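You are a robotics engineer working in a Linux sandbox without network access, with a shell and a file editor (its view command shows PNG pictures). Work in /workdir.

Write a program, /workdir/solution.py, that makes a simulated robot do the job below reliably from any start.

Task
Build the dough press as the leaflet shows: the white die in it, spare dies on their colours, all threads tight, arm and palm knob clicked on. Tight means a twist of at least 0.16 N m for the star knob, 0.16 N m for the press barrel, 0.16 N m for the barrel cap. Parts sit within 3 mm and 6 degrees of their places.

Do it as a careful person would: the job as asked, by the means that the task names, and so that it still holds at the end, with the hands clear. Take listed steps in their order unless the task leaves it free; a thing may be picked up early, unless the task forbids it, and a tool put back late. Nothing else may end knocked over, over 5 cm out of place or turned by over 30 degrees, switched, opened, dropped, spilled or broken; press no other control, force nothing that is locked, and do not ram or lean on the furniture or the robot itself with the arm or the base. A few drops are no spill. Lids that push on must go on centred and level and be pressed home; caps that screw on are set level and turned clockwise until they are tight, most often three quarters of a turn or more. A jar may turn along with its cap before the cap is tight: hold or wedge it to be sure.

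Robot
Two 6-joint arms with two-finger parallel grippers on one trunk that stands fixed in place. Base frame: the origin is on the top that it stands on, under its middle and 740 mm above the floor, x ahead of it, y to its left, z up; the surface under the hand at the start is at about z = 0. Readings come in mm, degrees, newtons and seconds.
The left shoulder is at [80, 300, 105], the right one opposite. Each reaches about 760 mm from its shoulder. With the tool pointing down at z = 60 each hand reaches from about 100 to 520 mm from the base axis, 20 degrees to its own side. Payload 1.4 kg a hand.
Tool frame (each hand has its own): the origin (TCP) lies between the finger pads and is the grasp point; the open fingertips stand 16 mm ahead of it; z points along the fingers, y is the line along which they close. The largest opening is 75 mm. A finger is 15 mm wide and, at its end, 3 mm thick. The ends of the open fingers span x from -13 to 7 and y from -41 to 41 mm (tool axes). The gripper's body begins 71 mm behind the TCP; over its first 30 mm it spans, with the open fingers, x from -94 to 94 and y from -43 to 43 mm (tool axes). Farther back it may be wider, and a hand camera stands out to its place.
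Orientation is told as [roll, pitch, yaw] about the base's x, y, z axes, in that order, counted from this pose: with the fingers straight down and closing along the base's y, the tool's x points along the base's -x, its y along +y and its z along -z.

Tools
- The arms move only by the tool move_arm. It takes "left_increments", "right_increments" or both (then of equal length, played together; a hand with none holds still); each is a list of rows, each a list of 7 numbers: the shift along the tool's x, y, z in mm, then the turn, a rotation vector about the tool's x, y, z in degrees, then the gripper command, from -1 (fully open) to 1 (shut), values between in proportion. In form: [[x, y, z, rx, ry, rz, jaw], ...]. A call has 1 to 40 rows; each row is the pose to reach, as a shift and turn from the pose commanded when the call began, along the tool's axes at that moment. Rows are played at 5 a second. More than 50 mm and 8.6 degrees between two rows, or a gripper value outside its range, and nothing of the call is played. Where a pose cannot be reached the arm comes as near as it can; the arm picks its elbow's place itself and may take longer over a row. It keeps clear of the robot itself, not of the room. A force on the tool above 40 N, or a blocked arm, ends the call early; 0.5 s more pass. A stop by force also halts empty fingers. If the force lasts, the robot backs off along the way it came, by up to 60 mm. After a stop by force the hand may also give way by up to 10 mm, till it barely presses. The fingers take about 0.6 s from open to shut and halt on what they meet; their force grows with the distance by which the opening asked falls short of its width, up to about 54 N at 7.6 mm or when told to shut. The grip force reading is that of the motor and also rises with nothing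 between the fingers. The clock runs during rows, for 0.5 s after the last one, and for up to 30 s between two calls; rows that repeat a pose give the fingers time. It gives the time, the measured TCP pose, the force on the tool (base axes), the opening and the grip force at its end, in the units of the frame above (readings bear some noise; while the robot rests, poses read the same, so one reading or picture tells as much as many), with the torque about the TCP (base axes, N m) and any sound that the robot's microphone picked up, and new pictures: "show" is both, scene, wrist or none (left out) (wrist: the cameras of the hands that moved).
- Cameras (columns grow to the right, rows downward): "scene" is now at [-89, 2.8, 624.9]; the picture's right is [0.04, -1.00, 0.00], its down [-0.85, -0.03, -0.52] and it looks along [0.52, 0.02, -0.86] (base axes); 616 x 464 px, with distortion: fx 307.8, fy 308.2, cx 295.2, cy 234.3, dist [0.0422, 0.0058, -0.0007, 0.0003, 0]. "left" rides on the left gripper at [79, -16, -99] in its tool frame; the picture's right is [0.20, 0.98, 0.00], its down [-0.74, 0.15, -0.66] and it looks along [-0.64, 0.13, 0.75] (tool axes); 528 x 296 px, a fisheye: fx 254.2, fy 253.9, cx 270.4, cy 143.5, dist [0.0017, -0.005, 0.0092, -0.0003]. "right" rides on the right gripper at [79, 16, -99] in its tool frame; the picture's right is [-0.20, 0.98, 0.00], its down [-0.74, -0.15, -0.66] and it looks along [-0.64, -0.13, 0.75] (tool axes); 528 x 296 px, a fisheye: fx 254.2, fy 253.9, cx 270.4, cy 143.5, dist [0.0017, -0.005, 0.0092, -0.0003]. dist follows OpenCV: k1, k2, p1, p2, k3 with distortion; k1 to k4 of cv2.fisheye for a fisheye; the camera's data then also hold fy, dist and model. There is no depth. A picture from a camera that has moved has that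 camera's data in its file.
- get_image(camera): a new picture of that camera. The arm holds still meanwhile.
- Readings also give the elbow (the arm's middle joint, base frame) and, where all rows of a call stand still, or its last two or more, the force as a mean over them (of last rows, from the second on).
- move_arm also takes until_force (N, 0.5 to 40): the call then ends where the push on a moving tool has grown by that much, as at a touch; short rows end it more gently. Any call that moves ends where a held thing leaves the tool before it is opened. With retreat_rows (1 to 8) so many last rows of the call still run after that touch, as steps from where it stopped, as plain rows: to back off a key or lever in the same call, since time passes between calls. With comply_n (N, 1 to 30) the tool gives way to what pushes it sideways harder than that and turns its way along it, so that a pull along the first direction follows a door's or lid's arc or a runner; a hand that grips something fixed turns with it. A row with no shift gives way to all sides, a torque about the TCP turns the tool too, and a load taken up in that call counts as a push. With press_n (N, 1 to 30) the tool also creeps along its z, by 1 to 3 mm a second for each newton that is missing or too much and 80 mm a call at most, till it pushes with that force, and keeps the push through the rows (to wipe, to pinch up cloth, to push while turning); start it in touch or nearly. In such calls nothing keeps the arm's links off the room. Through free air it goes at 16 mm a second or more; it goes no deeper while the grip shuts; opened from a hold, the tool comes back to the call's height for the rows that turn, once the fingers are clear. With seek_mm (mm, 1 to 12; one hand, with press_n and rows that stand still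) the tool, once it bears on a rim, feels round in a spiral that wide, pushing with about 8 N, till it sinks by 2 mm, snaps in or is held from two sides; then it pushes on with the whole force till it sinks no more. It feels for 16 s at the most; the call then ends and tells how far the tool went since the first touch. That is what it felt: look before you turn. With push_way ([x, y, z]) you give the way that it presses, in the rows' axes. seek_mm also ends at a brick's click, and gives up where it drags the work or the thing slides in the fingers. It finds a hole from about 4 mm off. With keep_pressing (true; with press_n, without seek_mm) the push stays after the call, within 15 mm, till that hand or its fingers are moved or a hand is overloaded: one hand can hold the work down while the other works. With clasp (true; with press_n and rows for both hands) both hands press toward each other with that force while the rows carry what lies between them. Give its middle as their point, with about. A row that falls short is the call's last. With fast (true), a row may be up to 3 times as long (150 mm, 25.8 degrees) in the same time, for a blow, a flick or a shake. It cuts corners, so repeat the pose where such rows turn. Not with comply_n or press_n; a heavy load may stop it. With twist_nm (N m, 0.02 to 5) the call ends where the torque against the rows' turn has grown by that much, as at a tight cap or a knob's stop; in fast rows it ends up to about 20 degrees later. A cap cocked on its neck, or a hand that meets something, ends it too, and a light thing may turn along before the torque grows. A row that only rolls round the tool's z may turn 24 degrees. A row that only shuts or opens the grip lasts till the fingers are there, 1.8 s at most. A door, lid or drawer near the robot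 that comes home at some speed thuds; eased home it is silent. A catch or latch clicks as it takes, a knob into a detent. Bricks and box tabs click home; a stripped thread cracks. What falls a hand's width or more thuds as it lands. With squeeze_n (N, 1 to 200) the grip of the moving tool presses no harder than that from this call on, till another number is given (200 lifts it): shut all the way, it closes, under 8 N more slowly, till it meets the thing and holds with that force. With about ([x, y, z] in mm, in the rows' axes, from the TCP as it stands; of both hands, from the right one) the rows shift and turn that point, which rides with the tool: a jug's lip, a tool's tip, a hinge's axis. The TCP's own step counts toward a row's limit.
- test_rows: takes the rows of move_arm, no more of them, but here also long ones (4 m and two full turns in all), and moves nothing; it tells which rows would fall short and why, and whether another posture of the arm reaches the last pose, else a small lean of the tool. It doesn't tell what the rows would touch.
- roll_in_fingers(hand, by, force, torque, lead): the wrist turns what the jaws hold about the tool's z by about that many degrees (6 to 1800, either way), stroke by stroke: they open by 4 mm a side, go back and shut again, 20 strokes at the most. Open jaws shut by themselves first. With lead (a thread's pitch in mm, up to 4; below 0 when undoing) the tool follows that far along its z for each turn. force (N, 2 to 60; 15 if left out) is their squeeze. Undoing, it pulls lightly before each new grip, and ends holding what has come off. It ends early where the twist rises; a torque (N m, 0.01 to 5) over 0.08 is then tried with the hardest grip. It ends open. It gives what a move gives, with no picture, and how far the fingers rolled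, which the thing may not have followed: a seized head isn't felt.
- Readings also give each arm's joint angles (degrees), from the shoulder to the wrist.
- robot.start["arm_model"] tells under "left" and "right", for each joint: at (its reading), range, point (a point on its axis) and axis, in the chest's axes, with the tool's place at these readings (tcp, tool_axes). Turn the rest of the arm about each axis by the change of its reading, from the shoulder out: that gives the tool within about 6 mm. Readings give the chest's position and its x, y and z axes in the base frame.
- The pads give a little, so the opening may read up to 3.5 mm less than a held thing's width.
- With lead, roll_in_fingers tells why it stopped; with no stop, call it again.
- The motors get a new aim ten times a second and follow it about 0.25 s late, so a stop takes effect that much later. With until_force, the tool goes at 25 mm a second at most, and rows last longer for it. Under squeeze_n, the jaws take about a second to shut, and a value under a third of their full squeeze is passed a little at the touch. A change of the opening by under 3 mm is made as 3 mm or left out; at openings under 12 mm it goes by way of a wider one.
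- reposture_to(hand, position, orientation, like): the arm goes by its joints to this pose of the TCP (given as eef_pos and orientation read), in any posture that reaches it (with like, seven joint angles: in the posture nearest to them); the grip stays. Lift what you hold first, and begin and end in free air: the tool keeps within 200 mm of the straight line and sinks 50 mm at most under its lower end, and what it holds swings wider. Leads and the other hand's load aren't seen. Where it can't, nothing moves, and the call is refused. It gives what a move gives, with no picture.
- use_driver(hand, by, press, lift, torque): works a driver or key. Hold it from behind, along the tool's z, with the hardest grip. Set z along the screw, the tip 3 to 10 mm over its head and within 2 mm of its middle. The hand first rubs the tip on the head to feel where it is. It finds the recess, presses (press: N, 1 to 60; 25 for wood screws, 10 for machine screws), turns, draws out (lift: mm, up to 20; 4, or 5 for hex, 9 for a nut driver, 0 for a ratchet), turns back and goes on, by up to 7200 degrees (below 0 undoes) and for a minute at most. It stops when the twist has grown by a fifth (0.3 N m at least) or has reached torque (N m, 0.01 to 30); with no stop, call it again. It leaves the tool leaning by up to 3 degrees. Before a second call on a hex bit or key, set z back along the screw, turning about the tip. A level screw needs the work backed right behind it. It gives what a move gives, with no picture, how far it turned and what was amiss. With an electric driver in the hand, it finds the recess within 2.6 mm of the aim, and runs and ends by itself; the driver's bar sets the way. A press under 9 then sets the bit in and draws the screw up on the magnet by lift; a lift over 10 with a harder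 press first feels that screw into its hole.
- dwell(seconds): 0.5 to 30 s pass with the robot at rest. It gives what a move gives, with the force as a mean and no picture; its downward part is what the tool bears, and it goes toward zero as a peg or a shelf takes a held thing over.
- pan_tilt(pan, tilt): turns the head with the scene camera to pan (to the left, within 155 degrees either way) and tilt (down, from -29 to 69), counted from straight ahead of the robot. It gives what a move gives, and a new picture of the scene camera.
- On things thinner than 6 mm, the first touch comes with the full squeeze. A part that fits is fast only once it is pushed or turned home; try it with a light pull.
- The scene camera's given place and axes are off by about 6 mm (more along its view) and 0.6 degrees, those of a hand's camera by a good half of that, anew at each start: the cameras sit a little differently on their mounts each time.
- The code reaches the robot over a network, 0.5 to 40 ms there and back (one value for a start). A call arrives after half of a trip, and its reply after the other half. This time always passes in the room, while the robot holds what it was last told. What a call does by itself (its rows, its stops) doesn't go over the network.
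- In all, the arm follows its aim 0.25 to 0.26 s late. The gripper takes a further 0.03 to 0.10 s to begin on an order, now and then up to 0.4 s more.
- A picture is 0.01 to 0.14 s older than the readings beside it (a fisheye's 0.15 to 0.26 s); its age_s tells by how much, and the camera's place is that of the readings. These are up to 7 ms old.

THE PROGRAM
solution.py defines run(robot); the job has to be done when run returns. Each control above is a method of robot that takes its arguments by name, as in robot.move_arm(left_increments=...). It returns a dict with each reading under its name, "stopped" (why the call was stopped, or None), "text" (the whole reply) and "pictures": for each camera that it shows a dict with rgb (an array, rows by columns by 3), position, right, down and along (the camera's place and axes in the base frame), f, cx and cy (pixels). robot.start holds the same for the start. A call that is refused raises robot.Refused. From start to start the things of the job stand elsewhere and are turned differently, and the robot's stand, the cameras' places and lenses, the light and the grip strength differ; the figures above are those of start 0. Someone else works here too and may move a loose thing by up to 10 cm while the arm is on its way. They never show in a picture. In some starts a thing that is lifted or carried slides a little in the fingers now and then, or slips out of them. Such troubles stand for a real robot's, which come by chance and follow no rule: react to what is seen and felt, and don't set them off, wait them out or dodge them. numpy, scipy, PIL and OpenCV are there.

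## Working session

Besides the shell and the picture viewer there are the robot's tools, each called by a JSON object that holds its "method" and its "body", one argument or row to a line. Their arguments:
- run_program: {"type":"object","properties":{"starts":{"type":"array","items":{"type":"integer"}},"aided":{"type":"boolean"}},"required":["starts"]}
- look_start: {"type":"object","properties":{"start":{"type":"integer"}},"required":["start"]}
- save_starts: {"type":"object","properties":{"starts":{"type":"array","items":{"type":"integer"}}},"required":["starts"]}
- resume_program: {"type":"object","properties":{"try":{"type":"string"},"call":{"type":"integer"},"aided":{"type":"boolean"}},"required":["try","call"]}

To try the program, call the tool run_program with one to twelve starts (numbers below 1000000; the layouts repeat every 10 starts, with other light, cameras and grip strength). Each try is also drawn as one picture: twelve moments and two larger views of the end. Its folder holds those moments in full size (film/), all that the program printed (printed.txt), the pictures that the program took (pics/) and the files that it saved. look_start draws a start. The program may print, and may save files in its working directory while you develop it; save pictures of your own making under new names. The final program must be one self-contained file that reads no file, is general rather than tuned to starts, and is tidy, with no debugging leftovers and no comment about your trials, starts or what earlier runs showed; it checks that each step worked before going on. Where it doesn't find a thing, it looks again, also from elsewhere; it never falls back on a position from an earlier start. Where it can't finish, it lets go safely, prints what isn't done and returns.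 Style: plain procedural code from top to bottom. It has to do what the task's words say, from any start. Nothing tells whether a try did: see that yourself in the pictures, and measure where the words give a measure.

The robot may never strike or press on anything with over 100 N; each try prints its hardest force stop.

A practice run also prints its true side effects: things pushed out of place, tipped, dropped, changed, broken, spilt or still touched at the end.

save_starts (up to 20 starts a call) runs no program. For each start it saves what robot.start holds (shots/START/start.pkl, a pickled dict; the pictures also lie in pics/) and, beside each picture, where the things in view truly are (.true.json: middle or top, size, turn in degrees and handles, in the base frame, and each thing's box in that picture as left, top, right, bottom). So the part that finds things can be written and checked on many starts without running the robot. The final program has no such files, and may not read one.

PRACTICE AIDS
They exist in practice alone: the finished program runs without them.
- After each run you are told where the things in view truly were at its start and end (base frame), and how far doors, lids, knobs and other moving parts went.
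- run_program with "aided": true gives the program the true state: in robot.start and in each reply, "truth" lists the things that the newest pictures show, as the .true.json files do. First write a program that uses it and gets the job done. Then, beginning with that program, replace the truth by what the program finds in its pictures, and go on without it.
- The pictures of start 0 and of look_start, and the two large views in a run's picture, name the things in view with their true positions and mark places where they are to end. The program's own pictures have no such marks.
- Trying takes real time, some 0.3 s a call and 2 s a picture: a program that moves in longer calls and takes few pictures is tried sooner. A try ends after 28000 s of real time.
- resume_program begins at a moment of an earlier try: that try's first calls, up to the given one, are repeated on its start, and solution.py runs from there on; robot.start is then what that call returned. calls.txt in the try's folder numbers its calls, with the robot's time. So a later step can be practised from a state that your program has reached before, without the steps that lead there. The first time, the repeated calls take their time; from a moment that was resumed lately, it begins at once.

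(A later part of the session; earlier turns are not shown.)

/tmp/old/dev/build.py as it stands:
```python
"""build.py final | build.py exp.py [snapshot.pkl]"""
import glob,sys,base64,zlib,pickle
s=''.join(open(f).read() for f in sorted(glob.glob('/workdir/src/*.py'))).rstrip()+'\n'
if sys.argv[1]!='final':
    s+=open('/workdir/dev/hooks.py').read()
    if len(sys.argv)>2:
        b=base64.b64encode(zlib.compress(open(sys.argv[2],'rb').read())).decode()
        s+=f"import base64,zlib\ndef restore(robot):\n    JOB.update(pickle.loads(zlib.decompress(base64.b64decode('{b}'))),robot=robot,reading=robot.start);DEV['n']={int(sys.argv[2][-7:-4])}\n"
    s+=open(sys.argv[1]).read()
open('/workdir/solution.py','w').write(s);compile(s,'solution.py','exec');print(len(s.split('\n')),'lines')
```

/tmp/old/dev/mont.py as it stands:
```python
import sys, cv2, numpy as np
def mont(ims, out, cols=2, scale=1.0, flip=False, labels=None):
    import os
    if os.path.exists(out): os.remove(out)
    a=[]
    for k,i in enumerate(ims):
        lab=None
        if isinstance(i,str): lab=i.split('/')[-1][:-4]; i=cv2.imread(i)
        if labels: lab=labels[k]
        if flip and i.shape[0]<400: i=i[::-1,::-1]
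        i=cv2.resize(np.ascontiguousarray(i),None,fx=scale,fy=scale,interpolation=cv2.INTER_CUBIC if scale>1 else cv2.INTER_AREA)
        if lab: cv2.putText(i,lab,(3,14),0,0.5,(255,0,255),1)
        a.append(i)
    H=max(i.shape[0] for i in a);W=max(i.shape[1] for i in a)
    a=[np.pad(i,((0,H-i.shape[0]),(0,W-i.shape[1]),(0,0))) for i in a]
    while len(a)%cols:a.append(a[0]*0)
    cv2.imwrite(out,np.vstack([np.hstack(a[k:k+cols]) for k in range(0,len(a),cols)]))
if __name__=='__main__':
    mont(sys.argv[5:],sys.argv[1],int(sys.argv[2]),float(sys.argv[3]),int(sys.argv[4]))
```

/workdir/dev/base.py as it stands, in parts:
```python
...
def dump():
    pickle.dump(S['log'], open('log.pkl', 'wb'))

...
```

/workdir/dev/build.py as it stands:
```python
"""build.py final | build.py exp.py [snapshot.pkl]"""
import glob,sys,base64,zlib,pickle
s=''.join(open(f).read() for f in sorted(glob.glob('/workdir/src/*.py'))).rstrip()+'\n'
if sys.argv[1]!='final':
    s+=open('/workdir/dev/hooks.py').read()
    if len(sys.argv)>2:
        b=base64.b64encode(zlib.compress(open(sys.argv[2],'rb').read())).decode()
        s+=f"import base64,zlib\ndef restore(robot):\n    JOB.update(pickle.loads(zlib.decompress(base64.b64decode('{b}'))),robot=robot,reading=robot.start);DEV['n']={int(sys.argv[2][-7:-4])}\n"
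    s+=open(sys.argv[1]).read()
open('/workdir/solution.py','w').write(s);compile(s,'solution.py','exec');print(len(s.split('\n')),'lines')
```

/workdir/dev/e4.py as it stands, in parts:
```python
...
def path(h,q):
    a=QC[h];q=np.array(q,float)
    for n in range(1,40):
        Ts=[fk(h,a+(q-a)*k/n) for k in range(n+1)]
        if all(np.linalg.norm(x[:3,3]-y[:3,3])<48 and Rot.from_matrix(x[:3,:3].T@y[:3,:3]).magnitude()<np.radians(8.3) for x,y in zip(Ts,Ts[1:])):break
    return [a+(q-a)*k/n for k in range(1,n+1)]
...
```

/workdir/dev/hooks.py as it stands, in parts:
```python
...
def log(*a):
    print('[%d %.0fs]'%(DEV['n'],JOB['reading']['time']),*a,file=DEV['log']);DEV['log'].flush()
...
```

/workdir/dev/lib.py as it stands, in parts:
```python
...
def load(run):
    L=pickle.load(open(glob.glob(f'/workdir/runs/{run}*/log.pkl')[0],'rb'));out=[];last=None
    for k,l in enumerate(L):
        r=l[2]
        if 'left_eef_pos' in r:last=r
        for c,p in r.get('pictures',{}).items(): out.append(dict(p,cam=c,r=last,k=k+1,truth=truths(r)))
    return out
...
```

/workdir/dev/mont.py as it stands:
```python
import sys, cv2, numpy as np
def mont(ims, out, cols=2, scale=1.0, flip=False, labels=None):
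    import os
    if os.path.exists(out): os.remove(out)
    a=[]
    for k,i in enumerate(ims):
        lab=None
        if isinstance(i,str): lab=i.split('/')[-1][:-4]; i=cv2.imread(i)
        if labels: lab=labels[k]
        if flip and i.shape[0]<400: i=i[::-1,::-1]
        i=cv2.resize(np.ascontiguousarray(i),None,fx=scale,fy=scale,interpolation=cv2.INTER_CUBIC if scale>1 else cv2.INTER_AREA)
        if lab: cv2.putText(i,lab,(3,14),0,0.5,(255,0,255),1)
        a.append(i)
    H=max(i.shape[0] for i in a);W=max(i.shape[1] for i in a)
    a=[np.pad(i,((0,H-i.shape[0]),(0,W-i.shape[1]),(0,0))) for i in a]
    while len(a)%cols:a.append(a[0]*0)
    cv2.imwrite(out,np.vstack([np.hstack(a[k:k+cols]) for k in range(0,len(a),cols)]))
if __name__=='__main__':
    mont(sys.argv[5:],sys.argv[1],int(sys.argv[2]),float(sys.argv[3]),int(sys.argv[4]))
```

```bash
cd /workdir; cat src/30_vision.py; cat dev/r12.py; cat dev/r8.py | head -30
```

```text
# ---------------------------------------------------------------- matching shapes with pictures
# Here a pose T is that of a shape in the camera's frame, and its uncertainty that of a twist in the shape's own frame.

def project(picture, points):
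    k = picture['dist']
    if picture['model'] == 'fisheye':
        r = np.maximum(np.hypot(points[..., 0], points[..., 1]), 1e-9)
        a = np.arctan2(r, points[..., 2])
        scale = a * (1 + a ** 2 * (k[0] + a ** 2 * (k[1] + a ** 2 * (k[2] + a ** 2 * k[3])))) / r
        x, y = points[..., 0] * scale, points[..., 1] * scale
    else:
        depth = np.maximum(points[..., 2], 1e-3)
        x, y = points[..., 0] / depth, points[..., 1] / depth
        r = np.minimum(x * x + y * y, 9.0)
        scale = 1 + r * (k[0] + r * (k[1] + r * k[4]))
        x, y = x * scale + 2 * k[2] * x * y + k[3] * (r + 2 * x * x), y * scale + 2 * k[3] * x * y + k[2] * (r + 2 * y * y)
    return np.stack([picture['f'] * x + picture['cx'], picture['fy'] * y + picture['cy']], -1)


def in_frame(picture, pixels):
    height, width = picture['rgb'].shape[:2]
    inside = ((pixels > 4) & (pixels < (width - 5, height - 5))).all(-1)
    if picture['model'] == 'fisheye':
        inside &= norm(pixels - (picture['cx'], picture['cy']), axis=-1) < 1.03 * picture['f']
    return inside


def edge_points(form, T):
    """The shape's edge points, those on roundings moved to the outline as the camera sees it."""
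    points, ways, radius = form['edges'][:, :3], form['edges'][:, 3:6], form['edges'][:, 6:7]
    sight = inv(T)[:3, 3] - points
    sight -= ways * (sight * ways).sum(1, keepdims=True)
    c = np.clip(radius / (norm(sight, axis=1, keepdims=True) + 1e-9), -1, 1)
    return points + radius * (unit(sight) * c + np.cross(ways, unit(sight)) * np.sqrt(1 - c * c))


def unhidden(points, others):
    """Which points (in the camera's frame) none of the other shapes hides."""
    free = np.ones(len(points), bool)
    for form, T, grown in others:
        middle = apply(T, form['middle'][None])[0]
        near = np.flatnonzero(free & (norm(np.cross(unit(points), middle), axis=1) < form['size'] + grown))
        if len(near):
            free[near] = ~blocked(form['solids'], apply(inv(T), points[near]), inv(T)[:3, 3], grown)
    return free


def shaded(eye, points, centres, radii):
    """Which points the balls hide from the eye."""
    way, off = (points - eye)[..., None, :], centres - eye[..., None, :]
    along = np.clip((off * way).sum(-1) / (way * way).sum(-1), 0, 1)
    return (norm(along[..., None] * way - off, axis=-1) < radii).any(-1)


def visible(picture, form, T, others):
    points = apply(T, edge_points(form, T))
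    index = np.flatnonzero(in_frame(picture, project(picture, points)) & (points[:, 2] > 10))
    index = index[~shaded(np.zeros(3), points[index], *picture['arms'])]
    return index[unhidden(points[index], [(form, T, -0.15)] * form['hides itself'] + others)]


def edge_normals(picture, form, T, index):
    points = edge_points(form, T)[index]
    pixels = project(picture, apply(T, points))
    way = unit(project(picture, apply(T, points + 0.2 * form['edges'][index, 3:6])) - pixels)
    return points, pixels, np.c_[-way[:, 1], way[:, 0]]


def prepare(picture):
    """Adds to a picture its brightness and colour channels and the strength of its edges in eight directions."""
    smooth = cv2.GaussianBlur(picture['rgb'].astype(np.float32), (0, 0), 0.6)
    channels = smooth @ np.array([[0.33, 0.34, 0.33], [1, -1, 0], [0.5, 0.5, -1]], np.float32).T
    level = cv2.GaussianBlur(channels[..., 0], (0, 0), 2.5) + 25
    gx, gy = (cv2.Sobel(channels, -1, k, 1 - k, scale=1 / 8) / level[..., None] for k in (1, 0))
    even, odd = (gx * gx - gy * gy).sum(-1), 2 * (gx * gy).sum(-1)
    power = np.hypot(even, odd) + 1e-9
    ridges = [power / (power + FAINT ** 2) * (0.5 + 0.5 * (even * np.cos(a) + odd * np.sin(a)) / power) ** 4
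              for a in np.arange(8, dtype=np.float32) * np.pi / 4]
    return {**picture, 'smooth': smooth, 'channels': channels, 'level': level, 'ridges': {0: np.array(ridges)}}


def ridge_maps(picture, width):
    if width not in picture['ridges']:
        disc = cv2.getStructuringElement(cv2.MORPH_ELLIPSE, (int(width) | 1,) * 2)
        maps = np.array([cv2.GaussianBlur(cv2.dilate(m, disc), (0, 0), 0.7 * width) for m in picture['ridges'][0]])
        picture['ridges'][width] = maps - 0.6 * maps.mean(0)
    return picture['ridges'][width]


def search(picture, form, T, cov, others, count):
    """The poses around T whose edges fall best on the picture's, by random search from coarse to fine."""
    index = visible(picture, form, T, others)
    if len(index) < 12:
        return []
    index = index[::max(1, len(index) // 90)]
    points, pixels, normals = edge_normals(picture, form, T, index)
    facing = np.round(angle(normals[:, 1], normals[:, 0]) / 22.5).astype(int) % 8
    weights = form['edges'][index, 7] / form['edges'][index, 7].sum()
    root = np.linalg.cholesky(cov + 1e-8 * np.eye(6))
    random = np.random.default_rng(0)

    def seen_at(draws):
        return project(picture, apply(T @ twist(draws @ root.T), points))

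    def merit(draws, width):
        at = np.clip(np.round(seen_at(draws)), 0, np.array(picture['level'].shape[::-1]) - 1).astype(int)
        return ridge_maps(picture, width)[facing, at[..., 1], at[..., 0]] @ weights - 0.002 * (draws ** 2).sum(1)

    draws = random.normal(size=(count, 6))
    wander = np.sqrt(((seen_at(draws[:40]) - pixels) ** 2).sum(-1).mean()) + 1e-6
    widths = [w for w in (6, 4, 2.5, 1.5, 1) if w <= max(1.5, wander / 2.5)]
    draws = draws[np.argsort(-merit(draws, widths[0]))[:12]]
    for width in widths:
        for _ in range(3):
            steps = random.normal(size=(len(draws), 20, 6)) * random.uniform(0.3, 1.3, (len(draws), 20, 1))
            steps[:, 0] = 0
            tries = draws[:, None] + steps * min(0.7, 1.3 * width / wander)
            merits = merit(tries.reshape(-1, 6), width).reshape(len(draws), -1)
            draws = tries[np.arange(len(draws)), merits.argmax(1)]
        draws = draws[np.argsort(-merits.max(1))[:max(3, len(draws) * 2 // 3)]]
    return list(T @ twist(draws[:2] @ root.T))


FAINT = 0.04
ACROSS = np.arange(-6, 6.01, 0.5)


def nearest_edges(picture, pixels, normals, reach):
    """For each pixel, how far along its normal the picture has an edge, and how clear that is."""
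    profiles = 0
    for k in (-1, 0, 1):
        at = (pixels + k * normals[:, ::-1] * (1, -1))[:, None] + normals[:, None] * ACROSS[:, None]
        profiles += cv2.remap(picture['channels'], at.astype(np.float32), None, cv2.INTER_CUBIC, borderMode=cv2.BORDER_REPLICATE)
    level = cv2.remap(picture['level'], pixels[:, None].astype(np.float32), None, cv2.INTER_LINEAR, borderMode=cv2.BORDER_REPLICATE)
    slope = norm(profiles[:, 2:] - profiles[:, :-2], axis=-1) / (3 * level)
    before, here, after = slope[:, :-2], slope[:, 1:-1], slope[:, 2:]
    peak = (here >= before) & (here > after)
    offset = ACROSS[2:-2] + 0.25 * peak * (before - after) / np.minimum(before - 2 * here + after, -1e-6)
    clear = peak * here ** 2 / (here ** 2 + FAINT ** 2)
    best = np.arange(len(pixels)), (clear * np.sqrt(here) * np.exp(-0.5 * (offset / reach) ** 2)).argmax(1)
    return offset[best], clear[best]


def refine(picture, form, T, expected, cov, others):
    """Draws the shape's edges on to the picture's; gives the pose, how well it matches and what it tells."""
    prior = inv(cov + 1e-8 * np.eye(6))
    for k, reach in enumerate((2.5, 2.0, 1.5, 1.2, 1.0, 0.8, 0.8)):
        if k in (0, 3):
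            index = visible(picture, form, T, others)
            if len(index) < 12:
                return None
        points, pixels, normals = edge_normals(picture, form, T, index)
        offset, clear = nearest_edges(picture, pixels, normals, reach)
        slopes = np.stack([((project(picture, apply(T, points + 0.01 * e)) - pixels) * normals).sum(1) * 100 for e in np.eye(3)], 1)
        slopes = np.c_[slopes, np.radians(np.cross(points, slopes))]
        weights = form['edges'][index, 7]
        trusted = slopes.T * (weights * clear / (1 + (offset / (0.7 * reach)) ** 2) ** 2 / 0.5)
        information, pull = trusted @ slopes, trusted @ offset
        away = untwist(inv(expected) @ T)
        step = np.linalg.solve(information + prior, pull - prior @ away)
        T = T @ twist(step)
    hits = clear * np.exp(-0.5 * (offset / 0.8) ** 2)
    return {'pose': T, 'information': information, 'pull': pull - information @ step, 'match': hits @ weights / weights.sum(),
            'amount': weights.sum(), 'strain': away @ prior @ away, 'pixels': pixels, 'hits': hits}


def fit(picture, form, T, cov, others, count=800):
    fits = [refine(picture, form, start, T, cov, others) for start in search(picture, form, T, cov, others, count) + [T]]
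    return max(filter(None, fits), key=lambda f: f['match'] * f['amount'] ** 0.3 * (1 - 0.004 * f['strain']), default=None)


from r8 import *
import lib
s,n,name=int(sys.argv[1]),int(sys.argv[2]),sys.argv[3]
pic,T=loadv(s,n);t=T[name];print(t)
print('belief',middle_of(name),lean(where(name)),'sd',np.sqrt(np.diag(relative(name,pic['camera'])[2])))
f=match(name,pic,0);print('match',f and (f['match'],f['amount'],f['strain'],apply(where(pic['camera'])@f['pose'],SHAPES[name]['middle'][None])[0]))
lose(name)
F=sightings(name,pic,*tints_of(pic,['stand']*fallen(name)))
eye=where(pic['camera']);ims=[]
for f in sorted(F,key=lambda f:-f['merit'])[:8]:
    P=eye@f['pose'];print('%.2f m %.2f n %d'%(f['merit'],f['match'],f['amount']),apply(P,SHAPES[name]['middle'][None])[0],P[:3,2])
    ims.append(crop(pic,f,380))
while len(ims)%4: ims.append(ims[0]*0)
cv2.imwrite('/tmp/a.png',np.vstack([np.hstack(ims[k:k+4]) for k in range(0,len(ims),4)]))
from lib import *
def loadv(s,n):
    J,r,p,T=pickle.load(open(sorted(glob.glob(f'/workdir/runs/*_start{s}'))[-1]+f'/v{n:03d}.pkl','rb'))
    JOB.clear();JOB.update({'fallen':set(),**J});JOB['reading']=r;JOB['tries']=0
    return {**prepare(p),'camera':p['camera'],'arms':p['arms']},T
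def views(s,name,lo,hi,hand=True):
    out=[]
    for f in sorted(glob.glob(sorted(glob.glob(f'/workdir/runs/*_start{s}'))[-1]+'/v*.pkl')):
        n=int(f[-7:-4])
        if lo<=n<=hi:
            J,r,p,T=pickle.load(open(f,'rb'))
            if name in T and T[name]['n']==n and (p['camera']!='scene camera')==hand: out.append(n)
    return out
if __name__=='__main__':
    ims=[]
    for s,name,lo,hi in ((238,'star knob',55,186),(237,'plunger',120,146),(230,'star knob',95,106),(230,'star knob',344,350),(238,'palm knob',268,280),(238,'plunger',198,220)):
        for n in views(s,name,lo,hi)[:7]:
            pic,T=loadv(s,n);t=T[name];c=apply(inv(where(pic['camera'])),np.array([t['centre']],float));u=project(pic,c)[0]
            w=int(min(250,2.9*SHAPES[name]['size']*254/norm(c)))
            im=cv2.resize(cv2.getRectSubPix(np.ascontiguousarray(pic['rgb'][...,::-1]),(w,w),tuple(map(float,u))),(200,200),interpolation=cv2.INTER_CUBIC)[::-1,::-1].copy()
            im=(255*(im/255.)**.7).astype(np.uint8);cv2.putText(im,'%d:%d t%d'%(s,n,t.get('tilt',0)),(3,15),0,.5,(0,0,255));ims.append(im)
    while len(ims)%8: ims.append(ims[0]*0)
    cv2.imwrite('/tmp/a.png',np.vstack([np.hstack(ims[k:k+8]) for k in range(0,len(ims),8)]))
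```

```bash
cd /workdir/dev; python3 build.py final; python3 v.py 299:152,182,198,204,206,208; cat v.py
```

```text
2057 lines
import sys,cv2,numpy as np,glob
ims=[]
for a in sys.argv[1:]:
    s,ns=a.split(':')
    for n in ns.split(','):
        im=cv2.imread(sorted(glob.glob(f'/workdir/runs/*_start{s}'))[-1]+f'/v{int(n):03d}.jpg');im=cv2.resize(im,(792,444)) if im.shape[0]<700 else cv2.resize(im[100:790],(792,444))
        cv2.putText(im,f'{s}:{n}',(4,18),0,.6,(0,255,255),2);ims.append(im)
if len(ims)%2: ims.append(ims[0]*0)
cv2.imwrite('/tmp/a.png',np.vstack([np.hstack(ims[k:k+2]) for k in range(0,len(ims),2)]))
```

View /tmp/a.png

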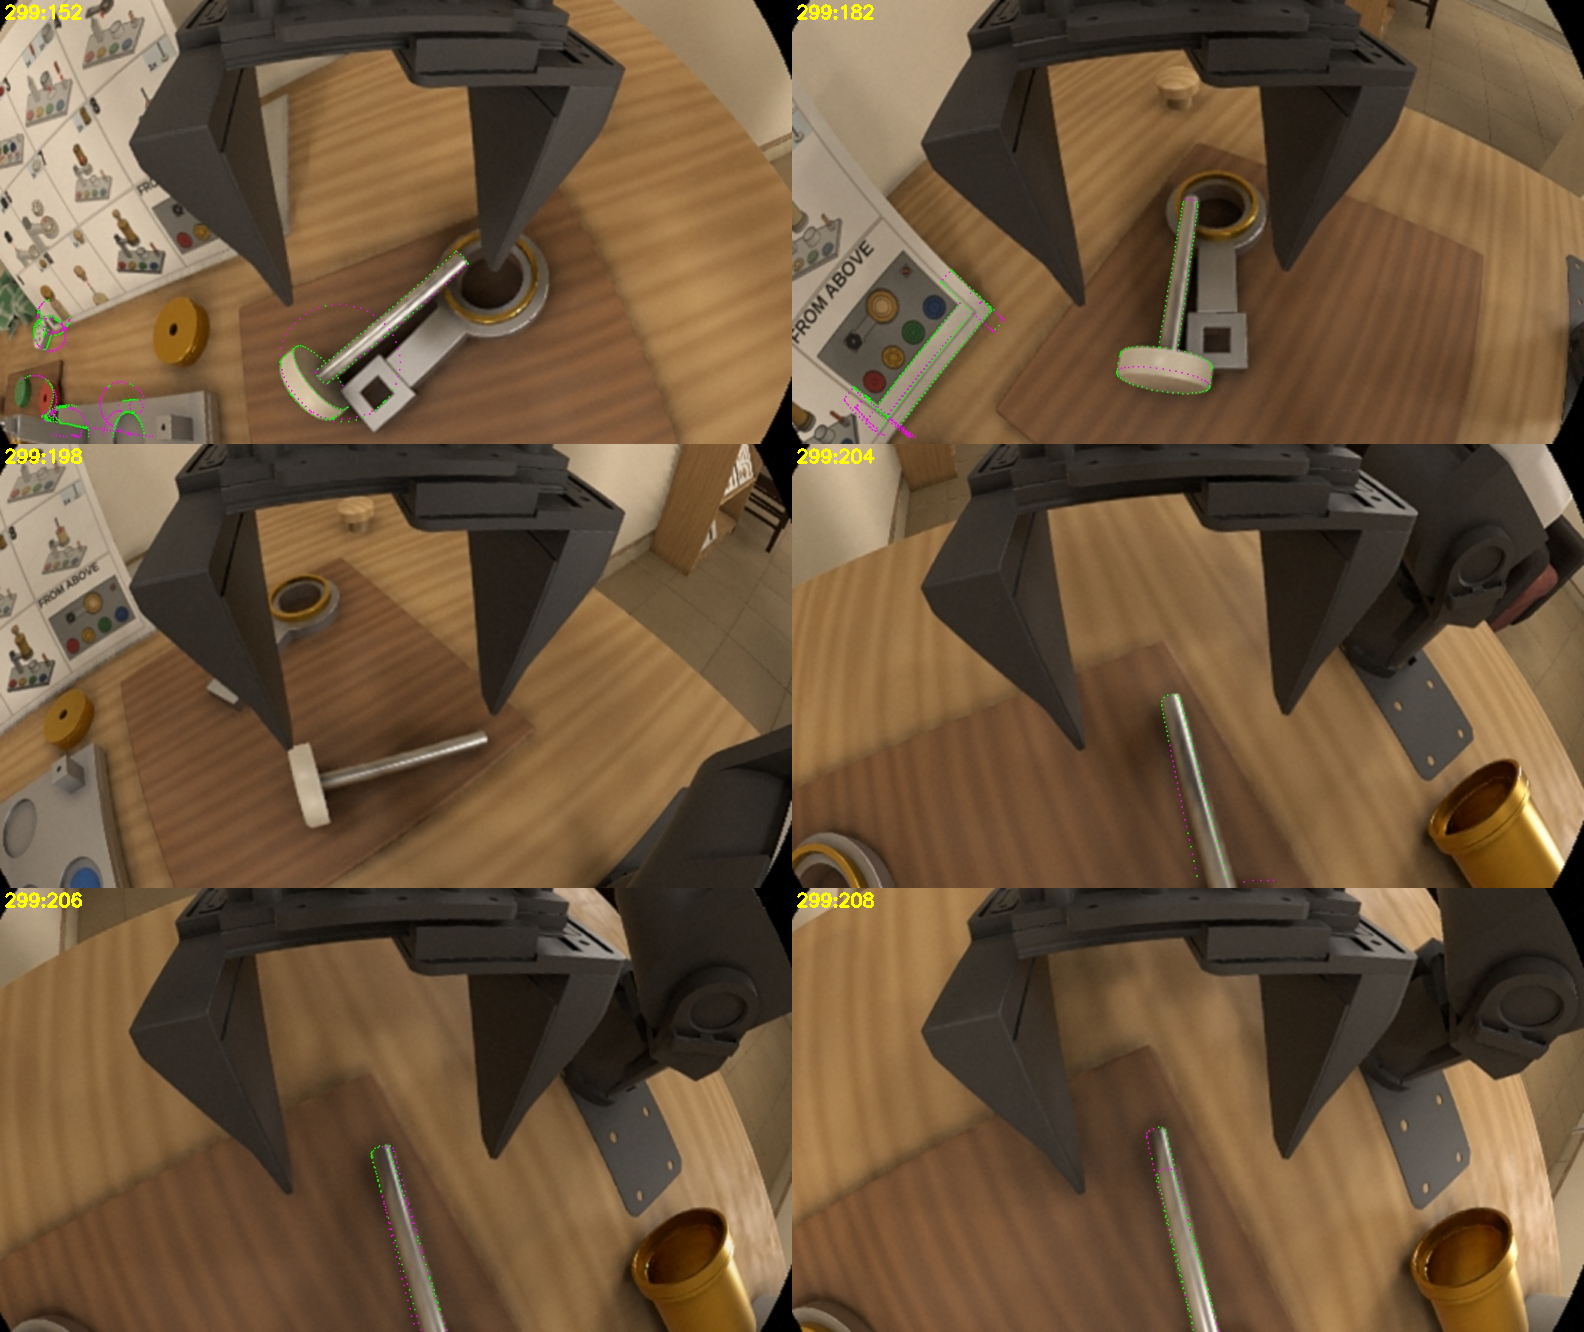

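```bash
cd /workdir/dev; export OMP_NUM_THREADS=1; for n in 152 160 182 198; do python3 r12.py 299 $n plunger 2>&1 | cut -c1-200; done; python3 r12.py 291 564 plunger | cut -c1-200; cat lib.py | head -40
```

```text
{'name': 'press plunger', 'centre': [379.0, -198.0, 32.0], 'size': [46.0, 46.0, 115.0], 'yaw': -154.0, 'tilt': 89, 'foot_top_z': [0.0, 65.0], 'n': 152}
belief [ 386.85 -200.79   22.77] 90.47791064146358 sd [1.69 2.29 2.18 0.67 0.84 3.06]
match (np.float64(0.6834313535399738), np.float64(141.5), np.float64(10.96297493755237), array([ 380.62, -196.36,   28.22]))
0.45 m 0.69 n 141 [ 380.53 -196.45   28.48] [ 0.42 -0.91  0.02]
0.35 m 0.55 n 46 [ 349.86 -169.85   41.47] [ 0.    0.47 -0.88]
0.27 m 0.52 n 125 [358.82  31.43  33.42] [-0.12 -0.88  0.46]
0.27 m 0.66 n 20 [338.72 170.58  32.28] [ 0.06  0.93 -0.35]
0.27 m 0.56 n 80 [337.3  130.95  37.04] [-0.08 -0.97  0.23]
0.25 m 0.64 n 19 [342.91 224.86  15.29] [-0.02  0.99 -0.11]
0.23 m 0.54 n 60 [331.48  45.67  70.2 ] [-0.03 -0.04  1.  ]
0.23 m 0.80 n 18 [339.05 245.8   16.41] [ 0.28  0.94 -0.21]
{'name': 'press plunger', 'centre': [379.0, -198.0, 32.0], 'size': [46.0, 46.0, 115.0], 'yaw': -154.0, 'tilt': 89, 'foot_top_z': [0.0, 65.0], 'n': 160}
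belief [ 387.42 -200.67   22.78] 90.37413149098523 sd [1.75 2.32 2.26 0.68 0.85 3.06]
match (np.float64(0.701073662302024), np.float64(139.5), np.float64(10.839277473274954), array([ 381.09, -197.21,   28.15]))
0.34 m 0.49 n 141 [483.28 -18.11  11.82] [ 0.08 -0.99 -0.1 ]
0.34 m 0.49 n 124 [483.42 -40.01  11.29] [ 0.3  -0.87 -0.38]
0.31 m 0.47 n 137 [482.36  17.91  13.  ] [ 0.13 -0.98 -0.17]
0.31 m 0.70 n 141 [ 381.09 -196.66   27.55] [ 0.42 -0.91  0.03]
0.31 m 0.47 n 135 [482.56  16.61  12.71] [ 0.13 -0.98 -0.17]
0.25 m 0.39 n 126 [420.68 -48.7   17.5 ] [-0.88  0.14 -0.45]
0.24 m 0.34 n 97 [482.72 -72.06  21.79] [ 0.13  0.82 -0.55]
0.24 m 0.40 n 91 [482.26  97.43  13.48] [ 0.07  0.98 -0.18]
{'name': 'press plunger', 'centre': [379.0, -198.0, 32.0], 'size': [46.0, 46.0, 115.0], 'yaw': -154.0, 'tilt': 89, 'foot_top_z': [0.0, 65.0], 'n': 182}
belief [ 381.2  -187.01   22.49] 103.73346015651431 sd [1.57 1.73 7.36 4.05 2.09 3.13]
match (np.float64(0.7691340803708363), np.float64(120.0), np.float64(20.99063346581374), array([ 381.91, -197.56,   25.33]))
0.37 m 0.53 n 117 [483.27 -66.29  11.95] [ 0.22 -0.94 -0.27]
0.36 m 0.78 n 128 [ 381.6  -197.58   26.93] [ 0.43 -0.9  -0.03]
0.36 m 0.52 n 106 [483.26 -66.47  11.76] [ 0.23 -0.93 -0.27]
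0.34 m 0.42 n 132 [ 361.61 -177.78   63.53] [ 0.02 -0.08  1.  ]
0.27 m 0.62 n 123 [483.42 -64.03  25.21] [-0.01  1.    0.01]
0.25 m 0.42 n 126 [ 374.15 -182.86   29.22] [-0.13  0.59 -0.8 ]
0.25 m 0.49 n 90 [ 336.5  -102.18   22.77] [-0.42  0.91 -0.04]
0.25 m 0.42 n 111 [482.55 -79.66  12.72] [ 0.13  0.98 -0.16]
{'name': 'press plunger', 'centre': [223.0, -248.0, 23.0], 'size': [46.0, 46.0, 115.0], 'yaw': 153.0, 'tilt': 100, 'foot_top_z': [-19.0, 64.0], 'n': 198}
belief [ 226.22 -247.39   22.81] 100.0 sd [9.55 8.27 4.17 7.14 8.95 8.95]
match (np.float64(0.6502723254131527), np.float64(143.5), np.float64(3.933041953241711), array([ 227.18, -249.49,   13.98]))
0.19 m 0.47 n 102 [484.66 -28.19  55.33] [-0.33 -0.35  0.88]
0.15 m 0.36 n 145 [ 227.05 -189.58   59.39] [-0.27 -0.14  0.95]
{'name': 'press plunger', 'centre': [375.0, 161.0, 19.0], 'size': [46.0, 46.0, 115.0], 'yaw': -163.0, 'tilt': 95, 'foot_top_z': [-14.0, 52.0], 'n': 564}
belief [377.08 169.7   13.79] 92.48641882317274 sd [1.47 1.94 2.03 0.58 0.65 3.05]
match (np.float64(0.5164136612885887), np.float64(139.5), np.float64(4.152397208794219), array([375.01, 172.89,  11.62]))
0.35 m 0.45 n 36 [283.81 -59.4    9.38] [ 0.03 -0.89 -0.45]
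0.28 m 0.41 n 42 [291.57 -23.95  28.59] [ 0.22 -0.81 -0.54]
0.26 m 0.38 n 63 [280.39 -69.32  14.25] [-0.04 -0.96 -0.27]
0.23 m 0.32 n 127 [431.35 -40.03  20.94] [-0.37  0.93  0.05]
0.23 m 0.40 n 57 [ 469.53 -126.6    12.49] [ 0.43 -0.88 -0.18]
0.22 m 0.47 n 101 [430.68 140.95  15.17] [ 0.1   0.98 -0.18]
0.22 m 0.47 n 101 [430.83 140.7   14.97] [ 0.1   0.98 -0.18]
0.21 m 0.46 n 92 [430.9  140.97  14.87] [ 0.11  0.98 -0.19]
import glob,pickle,sys,time,json,os
for _f in sorted(glob.glob('/workdir/src/*.py')): exec(compile(open(_f).read(),_f,'exec'))
from mont import mont
np.set_printoptions(precision=2,suppress=True,linewidth=200)
TRUE={'dough press stand':'stand','dough press leaflet':'leaflet','die board':'left board','press parts board':'right board','steel drip cup':'drip cup','press plunger':'plunger','press barrel':'barrel',**{c+' press die':c+' die' for c in('red','yellow','green','blue','white')}}
def truths(r): return {TRUE.get(t['name'],t['name']):t for t in r.get('truth',[])}
def true_pose(n,t):
    R=turn('z',t['yaw']+(90 if n=='leaflet' else 0));c=t['centre']
    if n in('stand','leaflet','left board','right board'): return shift(c[0],c[1],0)@R
    return shift(*c)@R@shift(-53.5*(n=='press arm'),0,-t['size'][2]/2)
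def load(run):
    L=pickle.load(open(glob.glob(f'/workdir/runs/{run}*/log.pkl')[0],'rb'));out=[];last=None
    for k,l in enumerate(L):
        r=l[2]
        if 'left_eef_pos' in r:last=r
        for c,p in r.get('pictures',{}).items(): out.append(dict(p,cam=c,r=last,k=k+1,truth=truths(r)))
    return out
def draw(pic,fits,k=2,flip=True):
    im=cv2.resize(np.ascontiguousarray(pic['rgb'][...,::-1]),None,fx=k,fy=k,interpolation=cv2.INTER_CUBIC)
    for f in filter(None,fits):
        for u,g in zip(f['pixels'],f['hits']):
            x,y=np.round((u+.5)*k-.5).astype(int)
            if x>=0 and y>=0: im[max(y-(k>2),0):y+1,max(x-(k>2),0):x+1]=(0,255,0) if g>.4 else (255,0,255)
    return im[::-1,::-1].copy() if pic['model']=='fisheye' and flip else im
def crop(pic,f,out=200,k=4,pad=8):
    im=draw(pic,[f],k,False);u=(f['pixels']+.5)*k;c=(u.max(0)+u.min(0))/2;w=int((u.max(0)-u.min(0)).max()+2*pad*k)
    im=cv2.resize(cv2.getRectSubPix(im,(w,w),tuple(map(float,c))),(out,out),interpolation=cv2.INTER_AREA)
    return im[::-1,::-1].copy() if pic['model']=='fisheye' else im
SURVEY=['006_start20']+[f'007_start2{k}' for k in range(1,6)]+[f'008_start2{k}' for k in range(6,10)]
def layout_truth(i):
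    T={}
    for p in load(SURVEY[i]):
        for n,t in p['truth'].items(): T[n]=t
    return T
# the oldest survey pictures were taken in postures outside the IK's branch
_posture,_arm_shade=posture,arm_shade
def odd(h): return abs(inverse(h,forward(h,JOB[h]['motors']))-JOB[h]['motors']).max()>1
def posture(h): return JOB[h]['motors'] if odd(h) else _posture(h)
def arm_shade(h,count):
    global inverse
```

```bash
cd /workdir/dev; export OMP_NUM_THREADS=1; cat > r16.py <<'EOF'
from r8 import *
import lib
# collect pictures in which the plunger is loose and seen in truth
L=[]
for f in sorted(glob.glob('/workdir/runs/0[23]*_start*/log.txt')):
    s=int(f.split('start')[1].split('/')[0]);d=os.path.dirname(f)
    for line in open(f):
        if ('SCAN' in line and "'plunger'" in line):
            n=int(line[1:].split()[0])
            if not os.path.exists(f'{d}/v{n:03d}.pkl') or d!=sorted(glob.glob(f'/workdir/runs/*_start{s}'))[-1]: continue
            try: J,r,p,T=pickle.load(open(f'{d}/v{n:03d}.pkl','rb'))
            except Exception: continue
            t=T.get('plunger')
            if t and t['n']==n and 'plunger' in J.get('fallen',()) and t['centre'][2]<90:
                L.append((s,n,p['camera'],t.get('tilt',0),"'plunger': None" in line))
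L=sorted(set(L));pickle.dump(L,open('plunger_pics.pkl','wb'));print(len(L))
for l in L: print(l,end=' ')
EOF
python3 r16.py
```

```text
120
(256, 625, 'scene camera', 100, False) (256, 628, 'right camera', 100, False) (256, 635, 'right camera', 100, False) (256, 651, 'right camera', 100, False) (256, 658, 'right camera', 100, False) (291, 37, 'scene camera', 0, True) (291, 38, 'scene camera', 0, True) (291, 39, 'scene camera', 0, True) (291, 40, 'scene camera', 0, True) (291, 41, 'scene camera', 0, True) (291, 42, 'scene camera', 0, True) (291, 45, 'right camera', 0, True) (291, 49, 'left camera', 0, False) (291, 53, 'right camera', 0, False) (291, 154, 'scene camera', 100, True) (291, 155, 'scene camera', 100, True) (291, 156, 'scene camera', 100, True) (291, 159, 'right camera', 100, True) (291, 163, 'left camera', 100, True) (291, 165, 'left camera', 100, False) (291, 169, 'right camera', 100, False) (291, 259, 'scene camera', 96, False) (291, 263, 'left camera', 96, True) (291, 381, 'scene camera', 96, True) (291, 382, 'scene camera', 96, False) (291, 386, 'left camera', 96, True) (291, 552, 'scene camera', 95, True) (291, 553, 'scene camera', 95, True) (291, 554, 'scene camera', 95, True) (291, 555, 'scene camera', 95, True) (291, 556, 'scene camera', 95, True) (291, 557, 'scene camera', 95, True) (291, 560, 'right camera', 95, False) (291, 564, 'left camera', 95, True) (291, 583, 'scene camera', 95, True) (291, 584, 'scene camera', 95, True) (291, 585, 'scene camera', 95, True) (291, 586, 'scene camera', 95, True) (291, 587, 'scene camera', 95, True) (291, 588, 'scene camera', 95, True) (291, 591, 'left camera', 95, True) (291, 593, 'left camera', 95, True) (291, 595, 'left camera', 95, True) (291, 597, 'left camera', 95, True) (291, 607, 'scene camera', 95, True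) (291, 608, 'scene camera', 95, True) (291, 609, 'scene camera', 95, True) (291, 610, 'scene camera', 95, True) (291, 611, 'scene camera', 95, True) (291, 612, 'scene camera', 95, True) (291, 613, 'scene camera', 95, True) (291, 614, 'scene camera', 95, True) (291, 615, 'scene camera', 95, True) (291, 618, 'left camera', 95, True) (291, 620, 'left camera', 95, True) (291, 622, 'left camera', 95, True) (291, 624, 'left camera', 95, True) (291, 628, 'scene camera', 95, True) (291, 629, 'scene camera', 95, True) (291, 630, 'scene camera', 95, True) (294, 36, 'scene camera', 0, True) (294, 37, 'scene camera', 0, True) (294, 38, 'scene camera', 0, False) (294, 156, 'scene camera', 0, True) (294, 157, 'scene camera', 0, True) (294, 158, 'scene camera', 0, True) (294, 159, 'scene camera', 0, True) (294, 160, 'scene camera', 0, True) (294, 161, 'scene camera', 0, True) (294, 164, 'right camera', 0, True) (294, 166, 'right camera', 0, True) (294, 170, 'left camera', 0, True) (294, 174, 'right camera', 0, False) (294, 176, 'right camera', 0, False) (294, 255, 'scene camera', 0, True) (294, 256, 'scene camera', 0, True) (294, 257, 'scene camera', 0, True) (294, 258, 'scene camera', 0, True) (294, 259, 'scene camera', 0, True) (294, 260, 'scene camera', 0, False) (294, 263, 'right camera', 0, True) (294, 267, 'scene camera', 0, True) (294, 268, 'scene camera', 0, True) (294, 269, 'scene camera', 0, True) (294, 270, 'scene camera', 0, True) (294, 271, 'scene camera', 0, True) (294, 272, 'scene camera', 0, True) (294, 275, 'right camera', 0, True) (294, 279, 'left camera', 0, True) (294, 281, 'left camera', 0, False) (294, 285, 'right camera', 0, True) (294, 364, 'scene camera', 85, False) (294, 369, 'right camera', 85, False) (297, 39, 'scene camera', 100, False) (297, 43, 'right camera',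 100, False) (297, 163, 'scene camera', 104, False) (297, 167, 'right camera', 104, False) (299, 54, 'scene camera', 0, True) (299, 55, 'scene camera', 0, True) (299, 56, 'scene camera', 0, True) (299, 57, 'scene camera', 0, True) (299, 58, 'scene camera', 0, True) (299, 59, 'scene camera', 0, True) (299, 62, 'right camera', 0, True) (299, 66, 'left camera', 0, False) (299, 70, 'right camera', 0, True) (299, 148, 'scene camera', 89, False) (299, 152, 'right camera', 89, True) (299, 156, 'scene camera', 89, False) (299, 160, 'right camera', 89, True) (299, 164, 'scene camera', 89, True) (299, 165, 'scene camera', 89, True) (299, 166, 'scene camera', 89, True) (299, 167, 'scene camera', 89, True) (299, 168, 'scene camera', 89, True) (299, 169, 'scene camera', 89, True) (299, 172, 'right camera', 89, True) (299, 176, 'left camera', 89, True) (299, 178, 'left camera', 89, False) (299, 182, 'right camera', 89, True) 
```

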